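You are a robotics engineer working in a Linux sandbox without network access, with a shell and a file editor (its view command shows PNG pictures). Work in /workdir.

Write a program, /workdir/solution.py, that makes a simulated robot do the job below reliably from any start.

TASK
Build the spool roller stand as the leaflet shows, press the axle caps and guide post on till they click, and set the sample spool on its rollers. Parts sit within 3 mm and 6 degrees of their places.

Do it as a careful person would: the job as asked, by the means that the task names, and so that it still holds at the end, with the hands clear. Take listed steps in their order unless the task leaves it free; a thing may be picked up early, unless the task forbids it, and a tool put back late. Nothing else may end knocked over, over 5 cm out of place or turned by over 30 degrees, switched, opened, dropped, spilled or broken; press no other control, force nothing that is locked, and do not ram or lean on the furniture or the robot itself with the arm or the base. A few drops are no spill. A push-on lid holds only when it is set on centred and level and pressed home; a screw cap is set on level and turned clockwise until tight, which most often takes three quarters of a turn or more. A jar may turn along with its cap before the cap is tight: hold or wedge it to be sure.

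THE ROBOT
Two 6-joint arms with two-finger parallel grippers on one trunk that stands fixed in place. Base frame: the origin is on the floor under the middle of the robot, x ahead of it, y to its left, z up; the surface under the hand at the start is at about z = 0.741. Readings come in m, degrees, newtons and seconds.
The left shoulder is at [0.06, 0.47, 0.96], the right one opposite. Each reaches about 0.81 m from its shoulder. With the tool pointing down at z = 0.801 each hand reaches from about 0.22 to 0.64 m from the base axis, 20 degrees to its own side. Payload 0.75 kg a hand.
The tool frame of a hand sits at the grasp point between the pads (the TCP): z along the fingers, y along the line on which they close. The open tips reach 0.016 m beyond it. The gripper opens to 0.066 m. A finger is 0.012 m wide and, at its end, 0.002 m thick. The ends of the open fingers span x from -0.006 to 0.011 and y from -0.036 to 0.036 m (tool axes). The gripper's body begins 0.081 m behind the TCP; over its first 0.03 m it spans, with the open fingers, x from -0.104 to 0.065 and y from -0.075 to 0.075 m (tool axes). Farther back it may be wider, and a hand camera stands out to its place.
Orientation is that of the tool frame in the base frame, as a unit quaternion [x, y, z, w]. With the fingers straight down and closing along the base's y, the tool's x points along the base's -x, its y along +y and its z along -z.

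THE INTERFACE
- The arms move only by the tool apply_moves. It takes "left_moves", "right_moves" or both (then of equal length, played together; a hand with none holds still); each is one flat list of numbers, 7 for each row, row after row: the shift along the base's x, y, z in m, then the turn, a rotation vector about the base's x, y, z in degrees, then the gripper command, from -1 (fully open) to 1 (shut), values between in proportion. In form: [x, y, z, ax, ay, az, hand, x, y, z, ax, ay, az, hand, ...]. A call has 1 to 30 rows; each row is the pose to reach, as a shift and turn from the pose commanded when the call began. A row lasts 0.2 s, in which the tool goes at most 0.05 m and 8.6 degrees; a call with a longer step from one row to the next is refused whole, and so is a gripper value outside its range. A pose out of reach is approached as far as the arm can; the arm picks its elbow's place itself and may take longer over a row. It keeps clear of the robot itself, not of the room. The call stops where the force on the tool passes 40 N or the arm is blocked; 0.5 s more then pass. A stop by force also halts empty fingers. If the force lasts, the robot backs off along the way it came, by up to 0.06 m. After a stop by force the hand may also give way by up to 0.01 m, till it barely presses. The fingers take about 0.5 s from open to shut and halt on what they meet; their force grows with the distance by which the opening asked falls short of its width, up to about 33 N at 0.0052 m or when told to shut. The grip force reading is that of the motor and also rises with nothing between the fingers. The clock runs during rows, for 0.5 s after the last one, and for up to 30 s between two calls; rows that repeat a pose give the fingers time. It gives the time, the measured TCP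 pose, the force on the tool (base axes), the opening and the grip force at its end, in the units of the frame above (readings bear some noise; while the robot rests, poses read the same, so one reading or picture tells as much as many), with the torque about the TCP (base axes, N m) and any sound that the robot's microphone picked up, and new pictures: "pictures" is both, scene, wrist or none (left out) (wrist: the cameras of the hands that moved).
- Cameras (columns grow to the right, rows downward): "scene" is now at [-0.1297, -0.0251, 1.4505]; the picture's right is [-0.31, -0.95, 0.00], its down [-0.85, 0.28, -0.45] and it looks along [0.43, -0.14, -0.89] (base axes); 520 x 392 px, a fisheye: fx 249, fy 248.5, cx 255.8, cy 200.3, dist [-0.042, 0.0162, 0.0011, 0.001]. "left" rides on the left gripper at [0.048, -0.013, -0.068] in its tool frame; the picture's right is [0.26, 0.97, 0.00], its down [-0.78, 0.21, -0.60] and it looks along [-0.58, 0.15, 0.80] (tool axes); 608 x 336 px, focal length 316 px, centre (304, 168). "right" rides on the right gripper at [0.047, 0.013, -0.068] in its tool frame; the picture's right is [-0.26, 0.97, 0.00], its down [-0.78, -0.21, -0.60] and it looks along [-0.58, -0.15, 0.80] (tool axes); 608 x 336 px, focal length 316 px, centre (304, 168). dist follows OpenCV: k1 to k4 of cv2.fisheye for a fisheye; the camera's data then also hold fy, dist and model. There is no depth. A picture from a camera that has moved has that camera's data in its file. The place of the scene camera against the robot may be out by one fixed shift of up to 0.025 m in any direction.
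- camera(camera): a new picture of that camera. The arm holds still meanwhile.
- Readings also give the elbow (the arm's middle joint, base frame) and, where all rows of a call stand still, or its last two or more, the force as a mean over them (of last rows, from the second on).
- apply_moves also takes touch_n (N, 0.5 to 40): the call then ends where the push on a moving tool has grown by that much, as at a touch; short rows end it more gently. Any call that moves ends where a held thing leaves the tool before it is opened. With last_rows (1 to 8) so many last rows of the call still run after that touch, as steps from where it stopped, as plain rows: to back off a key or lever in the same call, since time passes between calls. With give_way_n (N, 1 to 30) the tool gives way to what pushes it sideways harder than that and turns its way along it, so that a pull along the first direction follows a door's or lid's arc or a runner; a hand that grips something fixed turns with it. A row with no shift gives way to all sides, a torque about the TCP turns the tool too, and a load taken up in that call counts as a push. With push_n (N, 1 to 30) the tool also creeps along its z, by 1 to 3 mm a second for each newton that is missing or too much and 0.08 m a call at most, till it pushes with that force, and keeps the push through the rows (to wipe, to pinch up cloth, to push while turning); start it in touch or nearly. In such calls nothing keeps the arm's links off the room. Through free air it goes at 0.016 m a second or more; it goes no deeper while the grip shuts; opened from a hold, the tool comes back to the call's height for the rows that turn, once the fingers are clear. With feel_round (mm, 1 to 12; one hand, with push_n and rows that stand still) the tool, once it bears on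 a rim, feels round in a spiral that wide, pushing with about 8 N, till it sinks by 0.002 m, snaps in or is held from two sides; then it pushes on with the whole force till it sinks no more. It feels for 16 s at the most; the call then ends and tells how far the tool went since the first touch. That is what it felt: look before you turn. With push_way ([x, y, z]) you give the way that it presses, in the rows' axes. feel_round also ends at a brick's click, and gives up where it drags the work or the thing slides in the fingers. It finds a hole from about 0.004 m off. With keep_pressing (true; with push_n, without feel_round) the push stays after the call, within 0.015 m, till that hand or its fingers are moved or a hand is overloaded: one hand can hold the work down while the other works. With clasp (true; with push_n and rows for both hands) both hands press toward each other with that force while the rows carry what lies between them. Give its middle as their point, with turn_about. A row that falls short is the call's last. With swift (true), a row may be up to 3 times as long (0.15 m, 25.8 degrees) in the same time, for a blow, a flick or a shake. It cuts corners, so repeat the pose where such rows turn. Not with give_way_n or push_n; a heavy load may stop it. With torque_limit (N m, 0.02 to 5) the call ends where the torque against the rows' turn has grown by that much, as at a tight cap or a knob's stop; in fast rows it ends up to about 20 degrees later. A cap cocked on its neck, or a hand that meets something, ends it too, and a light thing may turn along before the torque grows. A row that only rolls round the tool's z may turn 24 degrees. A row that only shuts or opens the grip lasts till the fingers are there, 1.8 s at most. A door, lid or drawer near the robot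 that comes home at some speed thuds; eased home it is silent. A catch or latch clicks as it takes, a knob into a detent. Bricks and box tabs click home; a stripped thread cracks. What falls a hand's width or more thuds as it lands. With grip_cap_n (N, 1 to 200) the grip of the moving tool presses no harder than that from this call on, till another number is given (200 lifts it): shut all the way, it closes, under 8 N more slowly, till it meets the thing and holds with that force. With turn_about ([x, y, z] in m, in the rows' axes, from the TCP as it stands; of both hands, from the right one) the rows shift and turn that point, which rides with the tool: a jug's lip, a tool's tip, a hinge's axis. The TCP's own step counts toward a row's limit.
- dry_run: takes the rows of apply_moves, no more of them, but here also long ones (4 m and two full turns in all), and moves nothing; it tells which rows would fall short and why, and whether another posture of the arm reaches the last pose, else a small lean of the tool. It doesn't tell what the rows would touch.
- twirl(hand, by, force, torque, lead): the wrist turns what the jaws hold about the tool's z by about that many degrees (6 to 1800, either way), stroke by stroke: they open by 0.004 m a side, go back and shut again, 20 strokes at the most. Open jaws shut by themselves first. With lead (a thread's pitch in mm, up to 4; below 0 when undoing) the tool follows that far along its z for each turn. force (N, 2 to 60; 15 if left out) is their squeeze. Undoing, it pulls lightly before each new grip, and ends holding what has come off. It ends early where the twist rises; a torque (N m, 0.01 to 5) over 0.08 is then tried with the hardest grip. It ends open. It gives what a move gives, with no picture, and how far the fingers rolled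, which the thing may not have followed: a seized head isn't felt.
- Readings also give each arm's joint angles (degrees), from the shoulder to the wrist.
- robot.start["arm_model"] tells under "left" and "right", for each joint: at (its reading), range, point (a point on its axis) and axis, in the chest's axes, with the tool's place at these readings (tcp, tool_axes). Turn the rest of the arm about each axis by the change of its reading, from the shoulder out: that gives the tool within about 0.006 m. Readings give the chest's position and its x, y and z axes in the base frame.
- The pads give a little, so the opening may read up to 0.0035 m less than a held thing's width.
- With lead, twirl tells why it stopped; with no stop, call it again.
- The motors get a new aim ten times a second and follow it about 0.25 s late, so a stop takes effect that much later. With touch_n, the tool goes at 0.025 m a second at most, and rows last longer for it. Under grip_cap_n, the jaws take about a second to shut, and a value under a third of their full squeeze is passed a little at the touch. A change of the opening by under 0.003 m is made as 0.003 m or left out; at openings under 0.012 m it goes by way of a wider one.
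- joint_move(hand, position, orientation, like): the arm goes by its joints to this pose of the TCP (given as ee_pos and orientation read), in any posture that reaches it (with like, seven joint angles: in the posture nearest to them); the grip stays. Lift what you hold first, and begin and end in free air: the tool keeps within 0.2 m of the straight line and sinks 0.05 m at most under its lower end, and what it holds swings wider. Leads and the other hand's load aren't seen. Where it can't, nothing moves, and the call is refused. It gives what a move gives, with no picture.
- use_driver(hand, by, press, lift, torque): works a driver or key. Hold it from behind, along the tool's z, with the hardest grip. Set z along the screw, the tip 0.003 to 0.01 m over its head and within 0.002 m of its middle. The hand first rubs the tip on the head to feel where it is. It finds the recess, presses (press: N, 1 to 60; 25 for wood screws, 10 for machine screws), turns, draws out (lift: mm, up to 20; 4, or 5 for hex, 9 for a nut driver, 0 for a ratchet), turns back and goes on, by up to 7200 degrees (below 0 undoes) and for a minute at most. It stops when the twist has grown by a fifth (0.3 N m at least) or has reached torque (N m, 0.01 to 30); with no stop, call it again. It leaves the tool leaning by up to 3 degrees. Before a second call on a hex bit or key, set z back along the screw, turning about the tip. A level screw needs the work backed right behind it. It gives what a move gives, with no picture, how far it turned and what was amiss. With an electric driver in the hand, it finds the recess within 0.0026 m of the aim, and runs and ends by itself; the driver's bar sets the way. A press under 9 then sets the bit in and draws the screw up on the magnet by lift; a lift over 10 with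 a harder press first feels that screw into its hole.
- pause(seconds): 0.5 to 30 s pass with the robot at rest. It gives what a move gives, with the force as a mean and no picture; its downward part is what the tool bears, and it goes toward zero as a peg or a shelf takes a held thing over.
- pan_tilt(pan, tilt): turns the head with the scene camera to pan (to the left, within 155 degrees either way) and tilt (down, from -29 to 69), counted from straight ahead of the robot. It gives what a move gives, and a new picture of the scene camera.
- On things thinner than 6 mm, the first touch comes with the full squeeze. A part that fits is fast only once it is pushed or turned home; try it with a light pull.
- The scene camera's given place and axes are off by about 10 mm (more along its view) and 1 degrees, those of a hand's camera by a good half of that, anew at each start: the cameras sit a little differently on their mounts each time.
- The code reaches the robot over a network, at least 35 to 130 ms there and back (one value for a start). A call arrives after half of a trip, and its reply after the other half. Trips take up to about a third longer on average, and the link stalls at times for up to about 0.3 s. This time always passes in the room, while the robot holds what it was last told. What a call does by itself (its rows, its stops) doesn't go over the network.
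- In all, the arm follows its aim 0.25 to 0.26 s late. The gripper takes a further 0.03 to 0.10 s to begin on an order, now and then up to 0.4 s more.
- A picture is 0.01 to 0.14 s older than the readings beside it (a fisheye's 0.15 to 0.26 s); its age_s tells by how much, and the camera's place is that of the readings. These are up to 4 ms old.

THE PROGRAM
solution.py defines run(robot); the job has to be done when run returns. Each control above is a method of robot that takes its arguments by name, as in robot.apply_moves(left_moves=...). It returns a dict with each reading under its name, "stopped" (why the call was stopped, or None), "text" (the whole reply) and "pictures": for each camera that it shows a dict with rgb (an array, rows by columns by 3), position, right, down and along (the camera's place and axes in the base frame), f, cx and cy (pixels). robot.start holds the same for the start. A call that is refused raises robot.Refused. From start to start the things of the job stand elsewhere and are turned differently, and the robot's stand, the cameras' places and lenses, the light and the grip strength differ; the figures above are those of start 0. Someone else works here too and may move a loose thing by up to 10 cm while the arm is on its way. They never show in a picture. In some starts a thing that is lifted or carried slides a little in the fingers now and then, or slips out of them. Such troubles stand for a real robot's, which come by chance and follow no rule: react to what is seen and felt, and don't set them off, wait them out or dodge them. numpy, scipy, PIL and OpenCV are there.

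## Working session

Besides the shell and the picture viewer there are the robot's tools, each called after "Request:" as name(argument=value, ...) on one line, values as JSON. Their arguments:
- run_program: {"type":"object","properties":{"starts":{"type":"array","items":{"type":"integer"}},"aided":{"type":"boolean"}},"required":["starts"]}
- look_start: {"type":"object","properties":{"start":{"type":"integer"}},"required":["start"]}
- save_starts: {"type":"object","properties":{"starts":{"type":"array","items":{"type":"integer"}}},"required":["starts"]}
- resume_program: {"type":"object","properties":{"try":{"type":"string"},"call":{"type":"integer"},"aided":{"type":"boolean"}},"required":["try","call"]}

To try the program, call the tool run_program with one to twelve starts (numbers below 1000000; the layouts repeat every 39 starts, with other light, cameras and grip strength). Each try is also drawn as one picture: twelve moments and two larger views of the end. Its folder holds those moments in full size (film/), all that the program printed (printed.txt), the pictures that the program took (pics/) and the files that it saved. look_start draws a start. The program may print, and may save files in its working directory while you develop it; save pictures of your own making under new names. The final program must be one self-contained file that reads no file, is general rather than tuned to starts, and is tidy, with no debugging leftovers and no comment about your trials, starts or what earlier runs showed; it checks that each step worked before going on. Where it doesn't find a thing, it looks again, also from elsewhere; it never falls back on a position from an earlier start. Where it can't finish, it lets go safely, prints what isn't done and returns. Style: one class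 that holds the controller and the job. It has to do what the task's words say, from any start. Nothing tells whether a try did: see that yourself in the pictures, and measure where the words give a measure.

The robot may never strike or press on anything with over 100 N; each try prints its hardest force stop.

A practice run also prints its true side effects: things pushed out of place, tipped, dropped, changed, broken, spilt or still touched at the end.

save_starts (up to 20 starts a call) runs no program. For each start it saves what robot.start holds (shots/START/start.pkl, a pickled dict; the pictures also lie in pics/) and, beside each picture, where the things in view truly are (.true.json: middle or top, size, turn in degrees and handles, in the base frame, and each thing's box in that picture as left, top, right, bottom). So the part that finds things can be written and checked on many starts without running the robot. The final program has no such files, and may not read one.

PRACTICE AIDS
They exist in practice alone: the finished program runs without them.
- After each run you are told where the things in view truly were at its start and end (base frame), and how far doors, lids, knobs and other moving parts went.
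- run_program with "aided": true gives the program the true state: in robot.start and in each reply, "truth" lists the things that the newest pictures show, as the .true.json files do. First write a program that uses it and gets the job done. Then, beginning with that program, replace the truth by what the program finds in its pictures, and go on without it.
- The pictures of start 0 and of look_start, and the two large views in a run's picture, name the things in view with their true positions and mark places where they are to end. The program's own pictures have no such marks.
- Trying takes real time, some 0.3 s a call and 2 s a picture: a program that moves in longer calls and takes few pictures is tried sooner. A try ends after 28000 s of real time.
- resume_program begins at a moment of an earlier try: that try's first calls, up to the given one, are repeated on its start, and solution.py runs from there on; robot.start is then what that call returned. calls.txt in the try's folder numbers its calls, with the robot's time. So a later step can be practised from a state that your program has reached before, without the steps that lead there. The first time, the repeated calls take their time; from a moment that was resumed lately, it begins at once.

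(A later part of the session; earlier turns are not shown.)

View /workdir/v/a.png

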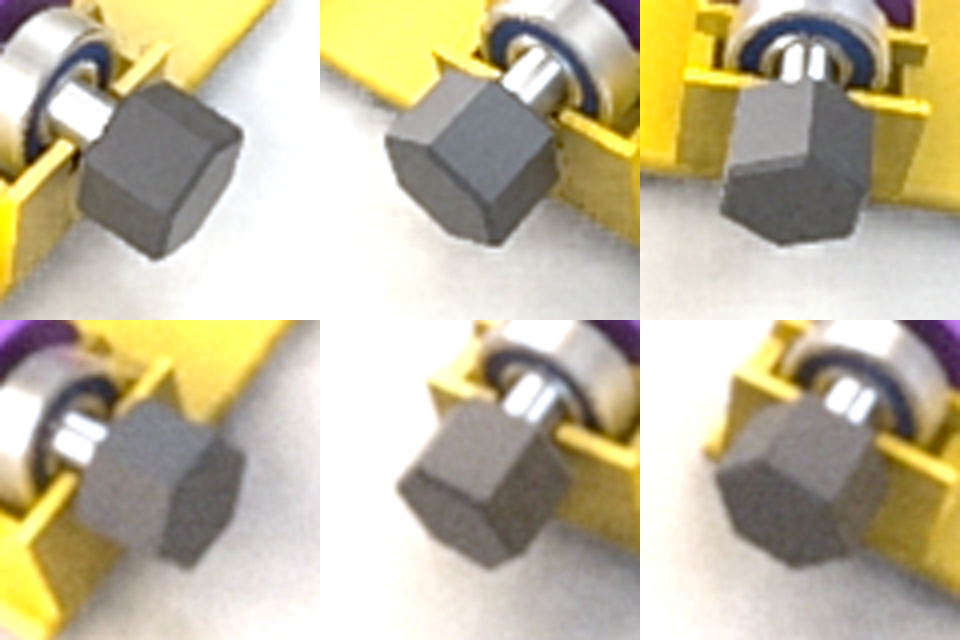

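```bash
cd /workdir; python3 tools/ev.py 102_start21 0 400 '(cap|hole|trouble)' | grep -v sfit | head -20 | cut -c1-130; echo; python3 tools/ev.py 102_start29 1319 1620 '(vice|seat|TEXT|trouble|> press|insp|gaug axle)' | cut -c1-110 | tr '\n' ';'; echo; python3 tools/tru.py 102_start29 1319 1620 60 | cut -c1-200; 
```

```text
83 > find axle cap 
86 f76 find axle cap .92/72 d [-.3 -1.5 .1 0 0 2.2] err[-3.8 0 -2.9] tilt 90 
89 f83 find axle cap .98/84 d [.1 0 -.1 0 0 -.8] err[-3.7 .1 -2.9] tilt 90 
89 dbg hole .883 
89 > find axle cap 
92 f93 find axle cap .29/28 d [-2.2 7.2 0 0 0 2.4] 
95 f102 find axle cap NONE 
98 f112 find axle cap .37/46 d [-3.4 1.3 0 0 0 -13.7] 
101 f119 find axle cap .22/41 d [3.6 3.2 0 0 0 1] 
109 f132 find axle cap .30/65 d [0 -3.2 0 0 0 .2] 
122 f150 find axle cap .54/41 d [-.2 -.4 0 0 0 -5.8] err[161.3 57.5 .7] tilt 90 
124 f157 find axle cap .57/52 d [.9 -.6 0 0 0 .7] err[162.4 57.2 .6] tilt 90 
141 f179 find axle cap .31/80 d [-1.2 1.7 0 0 0 -.5] err[544.3 -402.9 -3] tilt 90 
149 f190 find axle cap .56/35 d [-.6 .4 0 0 0 -4.5] 
154 trouble: 0 the axle cap is nowhere to be seen 
239 > find axle cap 
242 f276 find axle cap .99/72 d [-.9 -1.2 .1 0 0 1] err[-4 -.2 -2.9] tilt 90 
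245 f283 find axle cap .99/83 d [-.1 .3 0 0 0 -.3] err[-4.1 .1 -3] tilt 90 
245 dbg hole .913 
245 > find axle cap 

1332 f320 insp axle cap .88/88 d [.4 -.2 -.6 .9 -.2 .5] err[-1.9 3.5 -1] tilt 90 ;1364 seat 8 [.6 .4 -1] 1.1 ;1364 > press_home 8 -.0005765674809621202 ;1381 dbg vice 2 6.1 ;1382 dbg vice 3 4 ;1383 dbg vice 3 .2 ;1384 dbg vice 7 -1.5 ;1385 dbg vice 13 -2.6 ;1386 dbg vice 31 -3.3 ;1387 dbg vice 31 -3.3 ;1388 dbg vice 31 -3.3 ;1407 seat 8 [.9 .4 -1.6] 1.3 ;1416 seat 4 [.2 0 -.1] .3 ;1423 seat 6 [2.8 -.1 .7] .8 ;1423 > press_home 6 .0027629943707875625 ;1436 dbg vice 0 17.7 ;1438 dbg vice 0 14.9 ;1440 dbg vice 0 11 ;1442 dbg vice 0 7.5 ;1445 dbg vice 1 4.7 ;1448 dbg vice 1 2.3 ;1450 dbg vice 10 1.2 ;1452 dbg vice 18 .5 ;1455 dbg vice 20 -2.3 ;1457 dbg vice 32 -2.6 ;1459 dbg vice 32 -2.6 ;1471 > press_home 8 -.0008676528922317654 ;1490 dbg vice 3 6.5 ;1491 dbg vice 3 3.3 ;1492 dbg vice 4 .5 ;1493 dbg vice 9 -.9 ;1494 dbg vice 16 -1.9 ;1495 dbg vice 30 -2.6 ;1496 dbg vice 28 -3 ;1497 dbg vice 28 -3.3 ;1516 seat 8 [.3 .2 -1.6] 1.8 ;1526 seat 4 [-.8 .1 0] .2 ;1533 seat 6 [2.5 .2 1] .1 ;1533 > press_home 6 .0024920290909260395 ;1549 dbg vice 0 17.7 ;1552 dbg vice 0 14.9 ;1554 dbg vice 0 10.7 ;1556 dbg vice 0 7.9 ;1559 dbg vice 0 4.7 ;1561 dbg vice 2 2.3 ;1564 dbg vice 9 1.2 ;1566 dbg vice 13 -.5 ;1569 dbg vice 0 -7.9 ;1581 > press_home 8 -.0002795434062111609 ;1587 trouble: 8 the base does not show where it should be ;1607 seat 4 [.5 .9 .9] 2.6 ;1617 seat 6 [1 -.5 0] 1.1 ;
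1321 B[0.399, 0.016]-78/0 bea(-37 0 0 y-41 t-5) bea(35 1 0 y-6 t4) rol(1 0 -1 y-1 t0) axl(3 1 0 y-1 t0) cap(-74 2 46 y-30 t0)
1330 B[0.399, 0.016]-78/0 bea(-37 0 0 y-41 t-5) bea(35 1 0 y-6 t4) rol(1 0 -1 y-1 t0) axl(3 1 0 y-1 t0) cap(-71 1 -1 y9 t0)
1360 B[0.4, 0.016]-78/0 bea(-36 -0 0 y-42 t-5) bea(35 -0 0 y-6 t4) rol(0 -1 -1 y-1 t0) axl(3 -0 0 y-1 t0) cap(-51 -0 0 y-13 t0)
1403 B[0.4, 0.017]-78/0 bea(-37 -1 0 y-2 t-1) bea(35 -0 0 y-2 t2) rol(-1 -1 -1 y3 t-1) axl(3 -0 0 y5 t1) cap(-51 -1 -1 y-12 t1)
1476 B[0.402, 0.015]-72/0 bea(-37 3 4 y-86 t-4) bea(35 0 0 y-3 t3) rol(-0 1 1 y-8 t3) axl(2 1 2 y-13 t-3) cap(-52 3 5 y-30 t-3)
1512 B[0.4, 0.016]-74/0 bea(-35 -0 0 y10 t2) bea(37 -1 0 y4 t-4) rol(-1 -1 -1 y0 t0) axl(5 0 0 y3 t0) cap(-50 0 -1 y-7 t1)
1586 B[0.403, 0.021]-66/0 bea(-36 3 4 y20 t-4) bea(37 0 0 y-5 t3) rol(0 2 1 y-10 t3) axl(2 1 2 y-7 t-3) pos(87 29 10 y6 t-90)
```

```bash
cd /workdir; python3 - <<'E'
import cv2,numpy as np
a=[cv2.imread(f'runs/102_start{s}/film.png')[600:1000,0:640] for s in (20,21)]
cv2.imwrite('v/a.png',np.hstack(a))
E
python3 tools/ev.py 102_start20 0 900 '(stage|slide|move_to|trouble|> mount)' | tr '\n' ';' | cut -c1-900; cat tools/feas4.py | cut -c1-240
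```

```text
140 > stage_base ;169 > mount 0 ;216 > mount 0 ;226 > mount 1 ;290 > mount 1 ;299 > mount 2 ;343 > mount 2 ;352 > mount 3 ;375 trouble: 3 the fingers missed the bearing ;379 > mount 3 ;399 trouble: 3 the fingers missed the bearing ;403 > mount 3 ;465 > mount 3 ;474 > mount 4 ;518 > mount 4 ;528 > mount 5 ;576 > mount 5 ;587 > mount 6 ;587 > stage_base ;587 trouble: 6 the axle cannot be gripped ;590 > mount 6 ;590 > stage_base ;590 trouble: 6 the axle cannot be gripped ;592 > mount 6 ;592 > stage_base ;592 trouble: 6 the axle cannot be gripped ;594 > mount 6 ;594 > stage_base ;594 trouble: 6 the axle cannot be gripped ;596 > mount 6 ;596 > stage_base ;596 trouble: 6 the axle cannot be gripped ;598 > mount 6 ;598 > stage_base ;598 trouble: 6 the axle cannot be gripped ;600 > mount 6 ;600 > stage_base ;600 trouble: 6 the axle cannot be gripped ;602 > mount 6 ;602 > stage_base ;602 trouble: 
_n=__name__; __name__='x'; exec(open('/workdir/tools/feas3.py').read())
if _n=='__main__':
  for s in map(int,sys.argv[1:]):
    b=builder(s); t0=time.time(); o=[]
    def mv(t,T):
        ok=choose_grip(b.pick_station(t),b.table_station(t,T)); o.append(t.kind.name.split()[-1][0].upper()+('NOGRIP' if not ok else f'{ok.cost:.0f}' if ok.cost>1.5 else '')); b.shift(t,T)
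    def seize(t,*st):
        p=choose_grip(b.pick_station(t),*st); a=b.arms[p.side]; a.load=t; b.shift(t,p.poses[-1]); o.append('B'+where(t.pose)); return a,0
    b.move_to_spot=mv; b.seize=seize; b.glide=b.check_grip=b.release=b.confirm=lambda *a,**k:0
    sb=b.slide_base
    def slide(way):
        if b.in_the_way([(FOOTPRINT,T) for T in way]): o.append('HIT')
        sb(way)
    b.slide_base=slide
    try:
      b.stage_base()
      for n in range(12):
        b.done=n; e=b.effort(n,b.base.pose,b.supply(n),99)
        if e>6: o.append(f'@{n}'); b.stage_base(); e=b.effort(n,b.base.pose,b.supply(n),99)
        b.make_room(b.base.pose)
        if n==6 and b.in_the_way(b.room(b.base.pose)): o.append('STUCK')
        if e>2.5: o.append(f'{n}:{e:.0f}')
        if n in (6,7) and thrust(STEPS[n],b.base.pose,'right')<24: o.append(f"F{thrust(STEPS[n],b.base.pose,'right'):.0f}")
        b.parts[n].on=b.base; b.parts[n].pose=b.base.pose@STEPS[n].seat
    except Exception as e: o.append(repr(e))
    print(s,f'{time.time()-t0:.0f}s',' '.join(o).replace('0.','.'),flush=True)
```

View /workdir/v/a.png

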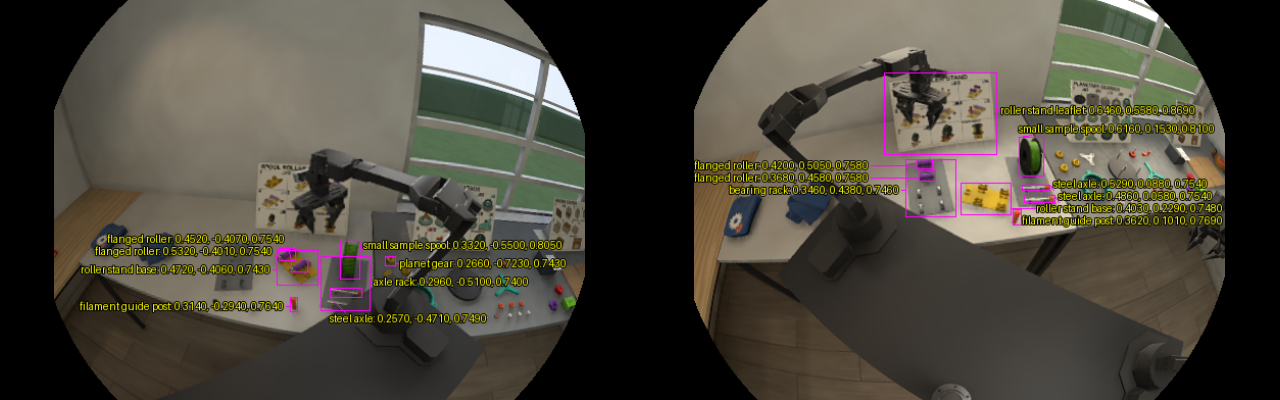

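```bash
cd /workdir; cat tools/feas3.py | head -30 | cut -c1-260; cat > /tmp/a.py <<'E'
exec(open('/workdir/tools/ofit.py').read())
b=state('102_start20',6)
for t in b.things: 
    if t.kind in (AXLE,CAP,POST,BASE,SPOOL,AXLE_RACK,BEARING_RACK): print(t.kind.name,t.pose[:3,3].round(3).tolist(),round(np.arctan2(t.pose[1,0],t.pose[0,0])/DEG))
print([round(b.supply(n).least,1) for n in range(6,12)])
t=time.time(); w,c=b.best_way([6],99); print(c,w and w[-1][:3,3],time.time()-t)
L=load('102_start21'); S={}
for i,c in enumerate(L['calls'][:160]):
    if c[0]=='camera':
        tr=c[2]['truth']; tr=tr['things'] if isinstance(tr,dict) else tr
        for t in tr:
            if 'cap' in t['name']: S.setdefault(tuple(t['centre']),[]).append(i)
print(S)
E
python3 /tmp/a.py
```

```text
_m=__name__; __name__='x'; exec(open('/workdir/tools/feas.py').read())
def builder(s):
    th,z=layout(s); b=Builder(Record(start=pickle.load(open(f'/workdir/shots/{s}/start.pkl','rb')))); b.table=z; b.things=th
    for t in th: t.lost=False; t.number=t.name
    b.base=[t for t in th if t.kind is BASE][0]; br,ar=[[t for t in th if t.kind is k][0] for k in (BEARING_RACK,AXLE_RACK)]
    behind=frame(Z*z+b.base.pose[:3,3]*[1,1,0],Z,np.cross(Z,ar.pose[:3,3]-br.pose[:3,3]))
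    b.fence=[(LEAFLET,behind@pose(Y*(max(apply(inv(behind)@T,sh.corners)[:,1].max() for sh,T in b.bodies())+.005)))]
    b.outline=np.vstack([apply(T,sh.corners) for sh,T in b.bodies()])
    for st in STEPS: b.parts.append(next(t for t in th if t.kind is st.kind and not any(t is p for p in b.parts)))
    return b
def where(B): return f'({B[0,3]:.2f},{B[1,3]:.2f},{twist(B)[5]/DEG:.0f})'
def report(b,B,ns=range(12)):
    o=''
    for n in ns:
        pk=b.pick_station(b.parts[n],b.base,*b.parts[:n]); l=choose_grip(pk); p=choose_grip(b.step_station(n,B),pk)
        o+=' X' if not l else ' -' if not p else f' {p.side[0]}{p.cost-l.cost:.0f}'
        if STEPS[n].presses: p=b.pressing(n,B,n<8); o+='/-' if not p else f'/{p.side[0]}{p.cost:.0f}'
    k=[b.backing(n,B,'right',STEPS[n].holds) for n in (6,7)]
    return where(B)+o+' F'+str([round(x.strength) if x else 0 for x in k])
if _m=='__main__':
    for s in map(int,sys.argv[1:]):
        b=builder(s); t0=time.time(); B=b.best_spot(range(12)); print(s,f'{time.time()-t0:.0f}s',where(b.base.pose),None if B is None else report(b,B),flush=True)
base [0.468, -0.406, 0.729] -84
axle rack [0.292, -0.512, 0.729] -138
axle [0.217, -0.434, 0.747] -138
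axle [0.253, -0.474, 0.747] -138
spool [0.329, -0.552, 0.803] -138
bearing rack [0.613, -0.2, 0.729] -118
guide post [0.309, -0.295, 0.762] 32
axle cap [0.48, -0.058, 0.738] -117
axle cap [0.387, -0.169, 0.738] -155
[np.float64(inf), np.float64(inf), np.float64(0.1), np.float64(0.0), np.float64(0.0), np.float64(0.0)]
-0.1 [] 0.552910327911377
{(0.191, 0.29, 0.745): [19, 29, 32, 38, 43, 46, 49, 52, 55, 58, 63, 85, 88, 118, 121, 123, 129, 132, 136, 140], (0.135, 0.388, 0.745): [121, 123, 129, 132, 136, 140]}
```

```bash
cd /workdir; sed -n 1,30p tools/feas.py | cut -c1-220 | head -24; cat > /tmp/a.py <<'E'
__name__='x'; exec(open('/workdir/tools/feas3.py').read())
for s in range(39):
    b=builder(s); o=[f"{t.kind.name.split()[-1]}{where(t.pose)}" for t in b.parts if t.pose[0,3]<0.275]
    if o: print(s,' '.join(o).replace('0.','.'))
E
python3 /tmp/a.py; python3 tools/pics.py 102_start21 2 1 121 123 129 136
```

```text
exec(open('/workdir/tools/dev.py').read())
sys.path.insert(0,'/workdir/tools'); from lay import things as truth
def layout(s):
    tr=truth(s); rng=np.random.default_rng(s); out=[]; z=[t for t in tr if t['name']=='roller stand base'][0]['foot_top_z'][0]
    for t in tr:
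        k={'roller stand base':BASE,'bearing rack':BEARING_RACK,'axle rack':AXLE_RACK,'filament guide post':POST,'black axle cap':CAP}.get(t['name'])
        if k is None: continue
        T=pose([*t['centre'][:2],z],Z*(t['yaw']+180*(k is CAP))*DEG)@k.rests[0]
        out.append(Record(name=len(out),kind=k,pose=T,on=None)); p=out[-1]
        for kk,L in k.holds: out.append(Record(name=len(out),kind=kk,pose=T@L,on=p))
    br,ar=[[t for t in out if t.kind is k][0] for k in (BEARING_RACK,AXLE_RACK)]
    u=ar.pose[:3,3]-br.pose[:3,3]
    while sum(t.kind is CAP for t in out)<2:
        p=apply(br.pose,[rng.uniform(-.13,.13),rng.uniform(-.22,-.15),0]); T=pose(p,Z*(np.arctan2(u[1],u[0])+rng.uniform(-.6,.6)))@CAP.rests[0]
        if not any(collide(CAP.shape,T,t.kind.shape,t.pose,.03) for t in out): out.append(Record(name=len(out),kind=CAP,pose=T,on=None))
    return out,z
if __name__=='__main__':
  for s in range(39):
    th,z=layout(s); t0=time.time(); o=f'{s:2d}'; left=list(th)
    for k in (BASE,BEARING,ROLLER,AXLE,CAP,POST,SPOOL):
        o+=' |'
        for t in [t for t in th if t.kind is k]:
            left.remove(t); p=choose_grip(HANDS,k,[make_station(t.pose,k.alike,LIFT[:3,3],[(x.kind.shape,x.pose) for x in left])],z)
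            o+=' ----' if p is None else f' {p.side[0]}{p.cost:.1f}'
4 cap(.25,.06,-48) cap(.26,.29,-89)
7 cap(.27,.23,-57)
8 cap(.24,.18,-111)
10 post(.26,-.17,-84)
11 cap(.24,.19,-81) cap(.26,.07,-87) post(.27,-.15,-59)
20 axle(.22,-.43,-138) axle(.26,-.47,-138)
21 bearing(.24,.39,-48) cap(.26,.26,-40) cap(.14,.40,-21)
27 cap(.26,.19,-103) cap(.21,.36,-91)
30 cap(.24,.25,-112) cap(.25,.15,-74)
31 cap(.26,.06,-81) post(.27,-.22,-79)
37 cap(.24,.13,-116)
```

View /workdir/v/a.png

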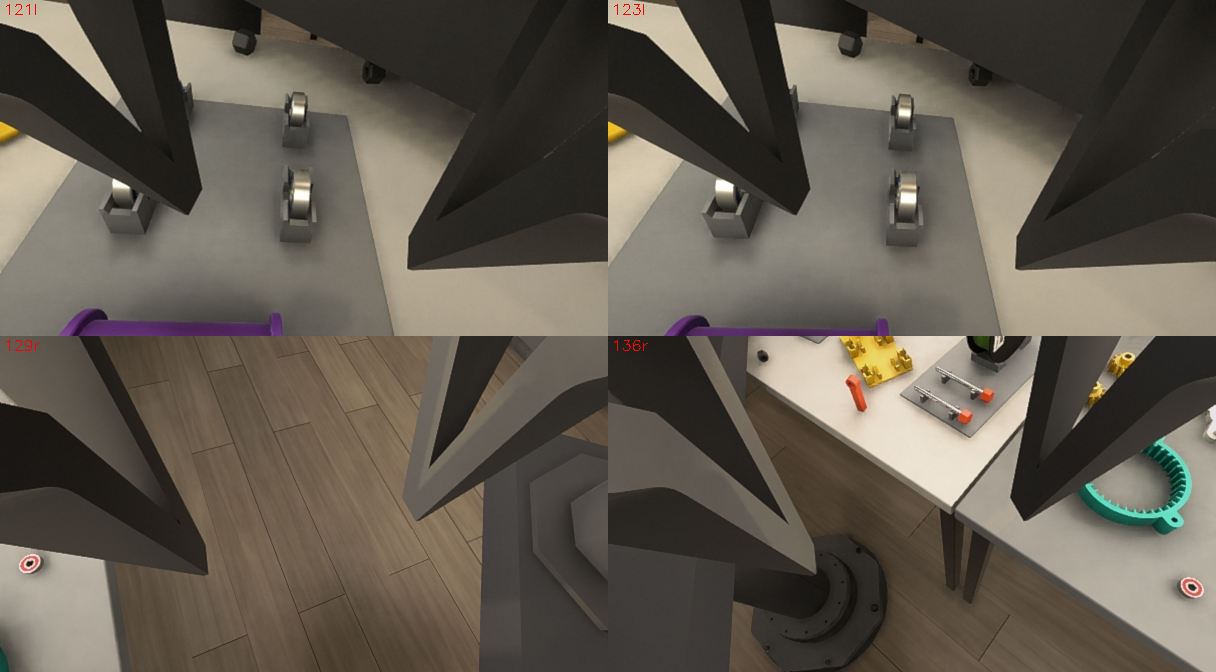

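```bash
cd /workdir; cat > /tmp/a.py <<'E'
exec(open('/workdir/tools/replay.py').read()); L=load('102_start21')
def ray(i,u,v):
    (n,p),=L['calls'][i][2]['pictures'].items(); V=pview(p); r=V.camera[:3,:3]@np.r_[(np.array([607-u,335-v])-V.centre)/V.focal,1]; c=V.camera[:3,3]
    print(i,(u,v),'cam',c.round(3),'x at z=.78..92:',[round(1000*(c[0]+r[0]/r[2]*(z-c[2]))) for z in (.78,.80,.82,.84,.86,.88,.90,.92)])
ray(121,300,28);ray(121,400,62);ray(129,483,200);ray(129,481,320);ray(129,520,120);ray(129,512,320);ray(136,733-608,580-336);ray(136,728-608,660-336);ray(136,672-608,560-336)
ims=[]
for i in (121,129,136,118,85,88):
    (n,p),=L['calls'][i][2]['pictures'].items(); V=pview(p); im=(np.clip(V.rgb[...,::-1]*1.6,0,1)**.7*255).astype(np.uint8).copy()
    for z in (.8,.87):
        uv,d=project(V,np.c_[np.full(200,.178),np.linspace(-.6,.6,200),np.full(200,z)])
        for q in uv[d>.02]: cv2.circle(im,tuple(np.clip(q,-999,999).astype(int)),1,(0,0,255) if z==.8 else (0,255,0),-1)
    ims.append(cv2.resize(im[::-1,::-1],None,fx=.7,fy=.7))
mont(ims,3)
E
python3 /tmp/a.py; grep -h 'TEXT' runs/10[0-2]*/ev.txt runs/09*/ev.txt | grep -i -E 'clear|itself|reach' | cut -c13-220 | sed 's/[0-9.]\+/N/g' | sort | uniq -c | sort -rn | head -5;  grep -h 'REFUSED' runs/10[0-2]*/ev.txt runs/09*/ev.txt | cut -c13-220 | sed 's/[0-9.]\+/N/g' | sort | uniq -c | sort -rn | head
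```

```text
121 (300, 28) cam [0.38 0.49 0.86] x at z=.78..92: [215, 254, 293, 332, 370, 409, 448, 487]
121 (400, 62) cam [0.38 0.49 0.86] x at z=.78..92: [196, 239, 283, 326, 370, 413, 457, 500]
129 (483, 200) cam [ 0.38 -0.27  1.12] x at z=.78..92: [194, 205, 216, 227, 238, 248, 259, 270]
129 (481, 320) cam [ 0.38 -0.27  1.12] x at z=.78..92: [190, 201, 212, 223, 234, 245, 257, 268]
129 (520, 120) cam [ 0.38 -0.27  1.12] x at z=.78..92: [149, 163, 176, 190, 203, 217, 230, 244]
129 (512, 320) cam [ 0.38 -0.27  1.12] x at z=.78..92: [159, 172, 185, 198, 211, 224, 236, 249]
136 (125, 244) cam [ 0.41 -0.29  1.12] x at z=.78..92: [190, 203, 216, 229, 242, 255, 268, 281]
136 (120, 324) cam [ 0.41 -0.29  1.12] x at z=.78..92: [194, 207, 219, 232, 245, 257, 270, 283]
136 (64, 224) cam [ 0.41 -0.29  1.12] x at z=.78..92: [110, 128, 146, 163, 181, 199, 216, 234]
     23 TEXT left hand out of reach, approached as far as the arm can: row N (row N: the arm can't take that pose from this posture; short by N m and N degrees)
      6 TEXT left hand out of reach, approached as far as the arm can: row N (row N: the arm is stretched; short by N m and N degrees)
   1964 REFUSED it found no way there; nothing moved
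      3 REFUSED row N steps farther than a row can; nothing moved
```

View /workdir/v/a.png

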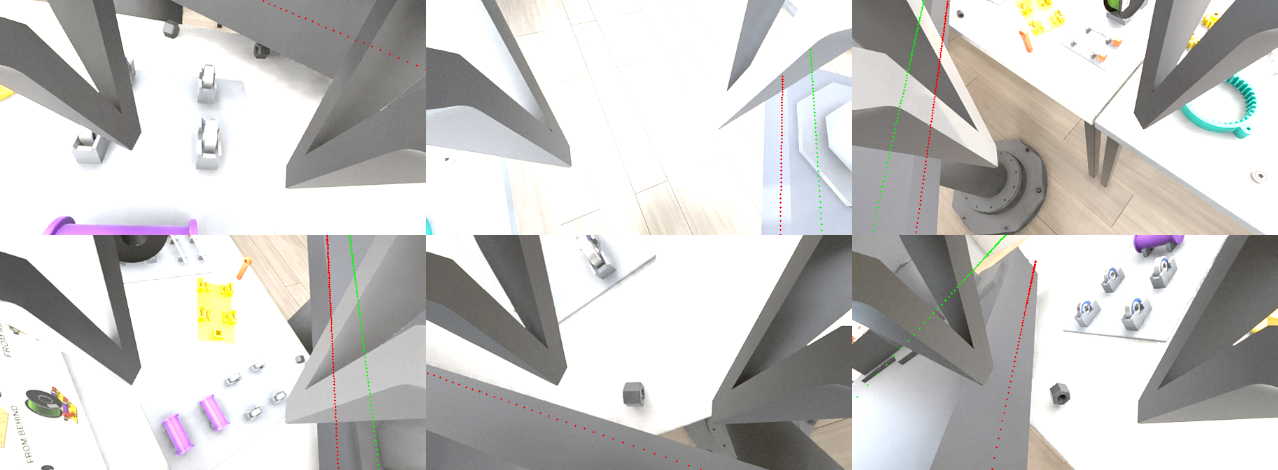

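```bash
cd /workdir; cat > /tmp/a.py <<'E'
exec(open('/workdir/tools/replay.py').read()); L=load('102_start21')
ims=[]
for i in (129,88):
    (n,p),=L['calls'][i][2]['pictures'].items(); V=pview(p); im=(np.clip(V.rgb[...,::-1]*(1.0 if i==129 else 1.3),0,1)**.8*255).astype(np.uint8).copy(); print(V.camera[:3,3].round(3))
    a=np.linspace(0,6.28,120); s=1 if n=='left' else -1
    for P,c in ((np.c_[np.full(100,.178),np.linspace(-.6,.6,100),np.full(100,.755)],(0,0,255)),(np.c_[np.full(100,.178),np.linspace(-.6,.6,100),np.full(100,.815)],(0,255,0)),(np.c_[.06+.1*np.cos(a),s*.47+.1*np.sin(a),np.full(120,.83)],(255,0,0)),(np.c_[.06+.06*np.cos(a),s*.47+.06*np.sin(a),np.full(120,.9)],(255,0,255))):
        uv,d=project(V,P)
        for q in uv[d>.02]: cv2.circle(im,tuple(np.clip(q,-999,999).astype(int)),1,c,-1)
    ims.append(im[::-1,::-1][:,304:] if i==129 else im[::-1,::-1][:,:304])
p=L['start']['pictures']['scene']; im=p['rgb'][...,::-1].copy(); im=cv2.resize(cv2.convertScaleAbs(im,alpha=1.8),None,fx=1.3,fy=1.3); C=campose(p)
for P,c in ((np.c_[np.full(100,.178),np.linspace(-.6,.6,100),np.full(100,.815)],(0,255,0)),(np.c_[.06+.1*np.cos(a),.47+.1*np.sin(a),np.full(120,.83)],(255,0,0)),(np.c_[.06+.06*np.cos(a),.47+.06*np.sin(a),np.full(120,.9)],(255,0,255))):
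    uv=cv2.fisheye.projectPoints(apply(inv(C),P)[None],np.zeros(3),np.zeros(3),np.array([[p['f'],0,p['cx']],[0,p['fy'],p['cy']],[0,0,1.]]),np.array(p['dist']))[0][0]
    for q in uv[::2]*1.3: cv2.circle(im,tuple(q.astype(int)),0,c,-1)
ims=[cv2.copyMakeBorder(np.ascontiguousarray(x),0,im.shape[0]-336,0,0,0) for x in ims]; cv2.imwrite('v/a.png',np.hstack(ims+[im]))
E
python3 /tmp/a.py
```

```text
[ 0.38 -0.27  1.12]
[0.27 0.14 0.88]
```

View /workdir/v/a.png

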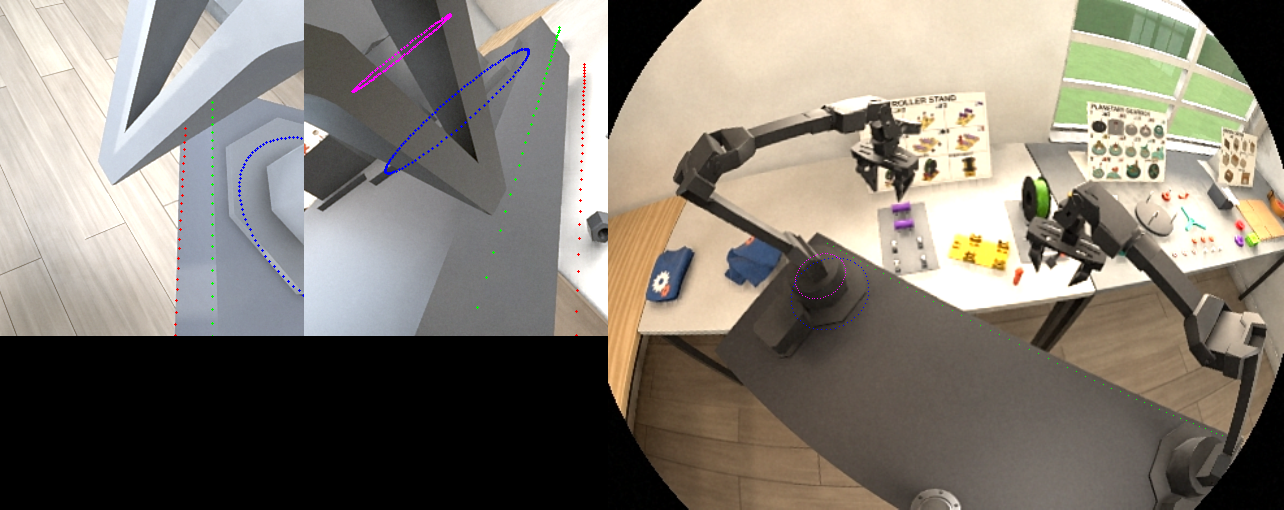

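```bash
cd /workdir; cat > /tmp/a.py <<'E'
exec(open('/workdir/tools/replay.py').read()); L=load('102_start21')
def ray(i,u,v):
    (n,p),=L['calls'][i][2]['pictures'].items(); V=pview(p); r=V.camera[:3,:3]@np.r_[(np.array([607-u,335-v])-V.centre)/V.focal,1]; c=V.camera[:3,3]
    print(i,(u,v),[round(1000*(c[0]+r[0]/r[2]*(z-c[2]))) for z in (.76,.77,.78,.79,.80,.81,.82,.83,.84,.85)])
ray(88,251,330);ray(88,264,60);ray(129,483,200);ray(129,481,320);ray(121,400,62);print();ray(88,111,335);ray(88,166,205);ray(129,520,120);ray(129,512,320)
E
python3 /tmp/a.py
```

```text
88 (251, 330) [169, 178, 186, 194, 203, 211, 220, 228, 237, 245]
88 (264, 60) [150, 160, 170, 180, 190, 200, 210, 220, 230, 240]
129 (483, 200) [183, 189, 194, 199, 205, 210, 216, 221, 227, 232]
129 (481, 320) [179, 184, 190, 195, 201, 206, 212, 218, 223, 229]
121 (400, 62) [152, 174, 196, 218, 239, 261, 283, 305, 326, 348]

88 (111, 335) [43, 62, 80, 99, 118, 136, 155, 174, 192, 211]
88 (166, 205) [43, 61, 80, 99, 117, 136, 155, 173, 192, 211]
129 (520, 120) [136, 143, 149, 156, 163, 170, 176, 183, 190, 197]
129 (512, 320) [146, 152, 159, 165, 172, 178, 185, 191, 198, 204]
```

```bash
cd /workdir; cat > /tmp/a.py <<'E'
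exec(open('/workdir/tools/replay.py').read()); ims=[]
for run in ('102_start21','102_start4','102_start20'):
    L=load(run); C={}
    for F in L['fits']:
        for v in F['views']: C.setdefault(v[0],v[2])
    P=[np.c_[np.full(100,.19),np.linspace(-.6,.6,100),np.full(100,z)] for z in (.78,.84)]; got=[]
    for i,cam in C.items():
        if i<70: continue
        (n,p),=L['calls'][i][2]['pictures'].items(); V=pview(p,cam); uv,d=project(V,P[1]); ok=(d>.02)&(uv>0).all(1)&(uv<[608,336]).all(1)
        if ok.sum()>10 and all(norm(cam[:3,3]-g)>.1 for g in got) and len(got)<3:
            got.append(cam[:3,3]); im=(np.clip(V.rgb[...,::-1]*1.1,0,1)**.7*255).astype(np.uint8).copy()
            for Q,c in zip(P,((0,0,255),(0,255,0))):
                uv,d=project(V,Q)
                for q in uv[d>.02]: cv2.circle(im,tuple(np.clip(q,-999,999).astype(int)),1,c,-1)
            ims.append(cv2.resize(im[::-1,::-1],None,fx=.7,fy=.7)); print(run,i,cam[:3,3])
mont(ims,3)
E
python3 /tmp/a.py
```

```text
102_start21 88 [0.27 0.14 0.89]
102_start21 113 [0.41 0.3  1.12]
102_start21 115 [0.41 0.11 1.07]
102_start4 74 [ 0.35 -0.14  1.15]
102_start4 95 [0.25 0.31 0.86]
102_start4 99 [0.26 0.   0.89]
102_start20 98 [0.41 0.11 1.07]
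102_start20 104 [ 0.29 -0.28  0.93]
102_start20 119 [0.55 0.06 0.85]
```

View /workdir/v/a.png

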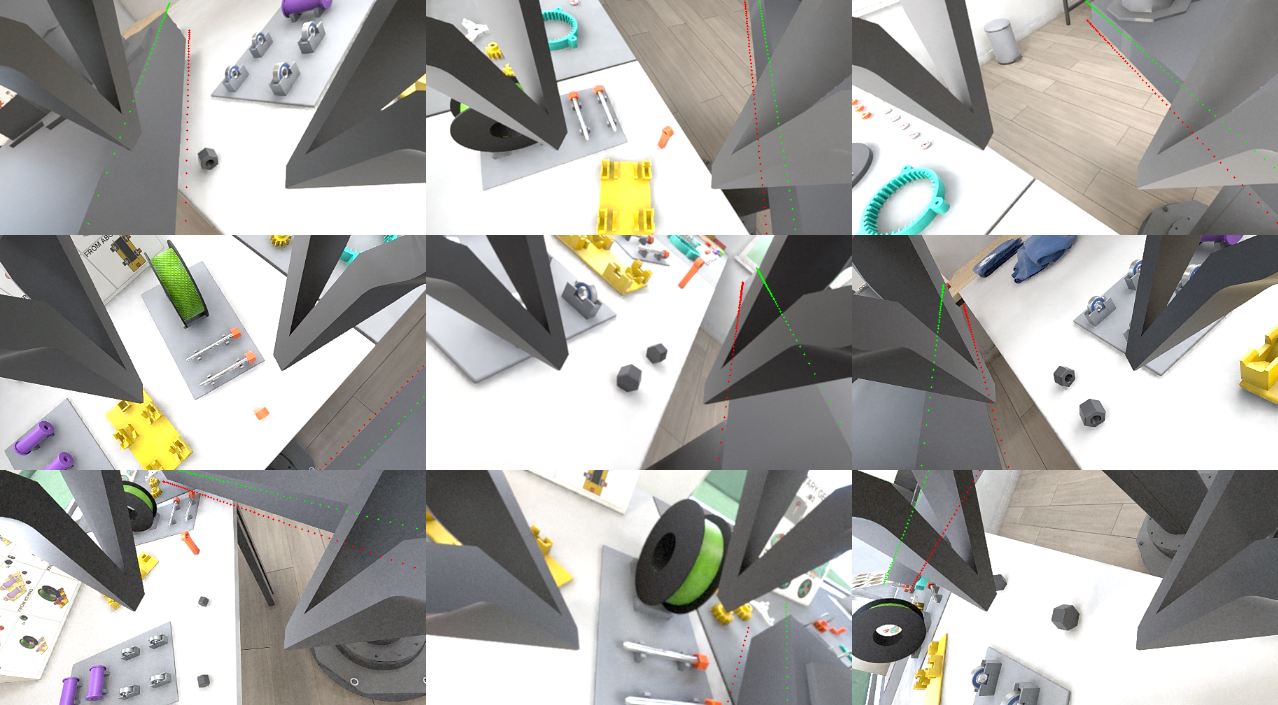

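```bash
cd /workdir; tools/ov.sh 102_start9 0 4660 | sed 's/fingers missed/miss/g; s/force on tool[^;]*/F/g; s/arm was blocked; [^;]*/B/g; s/ out of fingers//g' | cut -c1-2600; for s in 3 7 34 2; do echo == $s;  tools/ov.sh 102_start$s $(grep -m1 '> mount 6' runs/102_start$s/ev.txt | awk '{print $1}') $(grep -m1 '> mount 8' runs/102_start$s/ev.txt | awk '{print $1}') | sed 's/fingers missed/miss/g; s/force on tool[^;]*/F/g; s/arm was blocked; [^;]*/B/g; s/ out of fingers//g' | cut -c1-700; done
```

```text
121 > move_to_spot axle cap;156 > move_to_spot guide post;194 > slide_base;300 !miss bearing;330 !miss bearing;367 !miss bearing;411 !miss bearing;451 !miss bearing;478 !miss bearing;498 !miss bearing;527 Lr;s0 [.5 .1 0] 2;588 Ll;s1 [0 -2.8 2.5] 4.8;645 !miss bearing;s1 [.4 -4 -.8] 4.1;679 Ll;s1 [.1 -.2 -.4] 1;742 Ll;s2 [.1 -.3 -1.3] 2.8;794 Ll;s3 [.7 -1 -1] 3.6;848 Ll;s4 [.1 .3 .8] .3;903 Ll;954 Ll;s5 [.8 -.2 .3] .1;996 > slide_base;1027 S;1054 Lr;1133 r held thing left tool; th;1135 !axle slipped;1150 > refind axle;s6 [89.1 3.2 -4.7] 4.7;1164 S;1182 !miss axle;s6 [87.5 .2 -10.5] 8.4;1192 S;1255 r B;1273 r B;1290 r B;1303 r B;1331 r B;1345 r B;1364 r B;1382 r B;1397 r B;1410 r B;1425 r B;1451 r B;1462 r B;1475 r B;1491 r B;1504 r B;1517 r B;1528 !row 1 steps farther than a row can; nothing move;s6 [68.3 -1 -10.6] 10.9;1564 S;1630 r B;1645 r B;1656 r B;1671 r B;1686 r B;1697 r B;1708 r B;1724 r B;1737 r B;1750 r B;1761 !row 1 steps farther than a row can; nothing move;s6 [64.9 -.7 -10.4] 10.6;1796 S;1851 r B;1866 r B;1879 r B;1892 r B;1907 r B;1920 r B;1933 r B;1948 r B;1961 r B;1976 r B;1987 r B;2000 r B;2015 r B;2029 r B;2046 r B;2057 r B;2070 r B;2085 r B;2098 r B;2113 r B;2126 r B;2137 r B;2152 r B;2163 r B;2176 r B;2192 r B;2204 r B;2218 r B;2238 r B;2250 r B;2269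 r B;2281 r B;2297 r B;2318 r B;2334 r B;2350 r B;2367 r B;2388 r B;2408 r B;2430 r B;2443 r B;2457 r B;2477 r B;2495 r B;2513 r B;2536 r B;2557 r B;2580 r B;2595 r B;2615 r B;2638 r B;2657 r B;2677 r B;2702 r B;2722 r B;2742 r B;2761 r B;2781 r B;2806 r B;2824 r B;2849 r B;2871 r B;2887 r B;2914 r B;2935 r B;2961 r B;2986 r B;3008 r B;3036 r B;3056 r B;3084 r B;3112 r B;3134 r B;3156 r B;3182 r B;3204 r B;3222 r B;3250 r B;3272 r B;3298 r B;3316 r B;3338 r B;3366 r B;3388 r B;3408 r B;3430 !row 1 steps farther than a row can; nothing move;s6 [18.2 -.9 -.5] .3;3469 > slide_base;3495 P6;22xvr 27 -1.9;s6 [.3 0 1.7] .2;3650 > slide_base;3682 S;3711 Lr;3873 Lr;4026 r held thing left the;4028 !axle slipped;4053 S;4053 > refind axle;4068 !axle cannot be gripped;4071 > refind axle;s7 [54.1 .5 -9.1] 10.9;4083 S;4236 r F;4296 r F;s7 [12.5 .4 -1.2] 4.3;4321 P7;7xv28 10.3;s7 [11.9 -.2 -1.4] 3.7;s5 [.6 1.2 4] 6;4442 P5;4481 P7;10xv24 -.1;s7 [.7 .9 -.5] 2.3;4654 Ll;
== 3
s5 [-.3 .1 -.2] .3;616 S;639 Lr;798 r B;814 r B;829 r B;s6 [17.7 .2 .4] 2.1;850 P6;44xv22 2;s6 [4.3 -1.2 1.9] 1.2;1067 > slide_base;s4 [.4 -.2 .6] 1.2;1112 P6;21xvr 22 -1.6;s6 [0 -.4 .3] .5;1241 S;1261 Lr;1520 r B;1542 r B;1558 r B;1579 r B;1596 r B;1616 r B;1641 r B;1658 r B;1679 r B;s7 [17.5 -.3 .3] 2.3;1702 P7;48xvr 19 3.3;1902 l held thing left the;s7 [6.1 -1.4 1.3] 2.1;s5 [-.2 .3 1] 1.8;1940 P7;28xvr 21 -2.3;s7 [0 -.2 -.1] .4;
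== 7
s5 [.5 .4 .2] .5;586 S;606 Lr;854 r F;873 r F;898 r F;929 r F;s6 [16.9 .5 .7] 1.6;953 P6;23xvr 29 -2.2;s6 [0 -.4 .4] .4;1100 S;1122 Lr;1205 r held thing left tool; th;1207 !axle slipped;s7 [71.1 1 -9.6] 9.6;1230 S;1363 r F;1384 r F;1410 r F;1439 r F;s7 [15 .7 -.6] 3.4;1489 > slide_base;1522 P7;20xvr 31 -2.5;s7 [0 .1 0] .7;
== 34
s5 [.2 0 0] .4;569 S;590 Lr;644 r held thing left tool; the;646 !axle slipped;662 > refind axle;s6 [89.6 7.3 -12.3] 11;675 S;777 r B;809 r B;847 r B;888 r B;983 r B;1011 r B;1033 r B;1055 r F;1085 r B;1107 r B;1129 r B;1151 r B;1177 r B;1199 r B;1221 r B;1243 r B;1269 r B;s6 [15.2 -.1 -.2] 2.7;1292 P6;27xvr 22 -1.8;s6 [0 -.1 0] .2;1448 S;1462 Lr;s7 [17.2 .6 -.6] 1.9;1671 P7;30xvr 22 -2.5;s7 [.1 0 0] 1.2;
== 2
s5 [-.3 .1 -.1] .1;629 S;645 Lr;764 r B;781 r B;802 r B;825 r B;907 r B;s6 [16.7 .1 .3] 1.6;969 P6;21xvr 29 -2.1;s6 [-.1 -.3 -.1] .8;1101 > slide_base;1133 S;1151 Lr;1371 r F;s7 [16.7 -.1 .1] 1.5;1426 P7;20xvr 28 -2.5;s7 [0 -.5 0] .6;
```

```bash
cd /workdir; cp -r src /tmp/src_c13; cat tools/ed.py; cat src/30_solids.py | sed -n 1,96p | grep -A12 -E 'def (collide|touches|engulfs|prism|polygon)' | head -70
```

```text
import glob,re
def _find(a):
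    F=[f for f in sorted(glob.glob('/workdir/src/*.py')) if a in open(f).read()]
    assert len(F)==1 and open(F[0]).read().count(a)==1,(F,a[:70]); return F[0],open(F[0]).read()
def sub(a,b):
    f,s=_find(a); open(f,'w').write(s.replace(a,b))
def fn(name,b):
    """replace a whole function or method (b may be empty or hold several)"""
    f,s=_find(f'def {name}('); m=re.search(rf'^( *)def {name}\(.*\n(?:(?:\1 .*)?\n)*',s,re.M); old=m.group(0); tail=old[len(old.rstrip('\n')):]
    open(f,'w').write(s.replace(old,b.strip('\n')+tail if b else ''))
def fsub(f,a,b):
    s=open(f).read(); assert a in s,a[:70]; open(f,'w').write(s.replace(a,b))
def prism(axis, low, high, outline, far_outline=None):
    """A convex solid between two outlines across an axis, as its two rings of corners."""
    rings = (low, outline), (high, outline if far_outline is None else far_outline)
    return np.vstack([np.insert(np.array(ring, float), axis, at, axis=1) for at, ring in rings])


def rectangle(a0, a1, b0, b1):
    return [(a0, b0), (a1, b0), (a1, b1), (a0, b1)]


def box(x0, x1, y0, y1, z0, z1):
    return prism(2, z0, z1, rectangle(x0, x1, y0, y1))

--
def polygon(radius, corners=24):
    angles = np.arange(corners) * 2 * np.pi / corners
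    return radius * np.c_[np.cos(angles), np.sin(angles)]


def cylinder(radius, low, high, far_radius=None, corners=24):
    """A cylinder or cone along x."""
    return prism(0, low, high, polygon(radius, corners), polygon(far_radius or radius, corners))


def make_shape(spacing, **solids_by_colour):
    """The union of convex solids: their bounding planes, and points along the edges that lie bare."""
    solids, colours, planes, edges = [], [], [], []
--
def touches(shape, points, margin):
    """Whether any of the points comes within a margin of a shape."""
    near = points[((points > shape.low - margin) & (points < shape.high + margin)).all(1)]
    return len(near) > 0 and distance(shape, near).min() < margin


def engulfs(shape, T, point, margin):
    """Whether a point lies within a margin of a shape at a pose."""
    return touches(shape, apply(inv(T), [point]), margin)


def collide(shape, T, other, U, margin):
    """Whether two shapes at their poses come within a margin of each other."""
    sides = (shape, other, inv(T) @ U), (other, shape, inv(U) @ T)
    for a, b, relative in sides:
        corners = apply(relative, b.corners)
        if (corners.min(0) > a.high + margin).any() or (corners.max(0) < a.low - margin).any():
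            return False
    return any(touches(a, apply(relative, b.points), margin) for a, b, relative in sides)


def cast(shape, eye, points):
    """The share of the way from the eye to each point at which the ray enters the shape, or infinity."""
    slopes = (points - eye).astype(np.float32) @ shape.planes[:, :3].T
```

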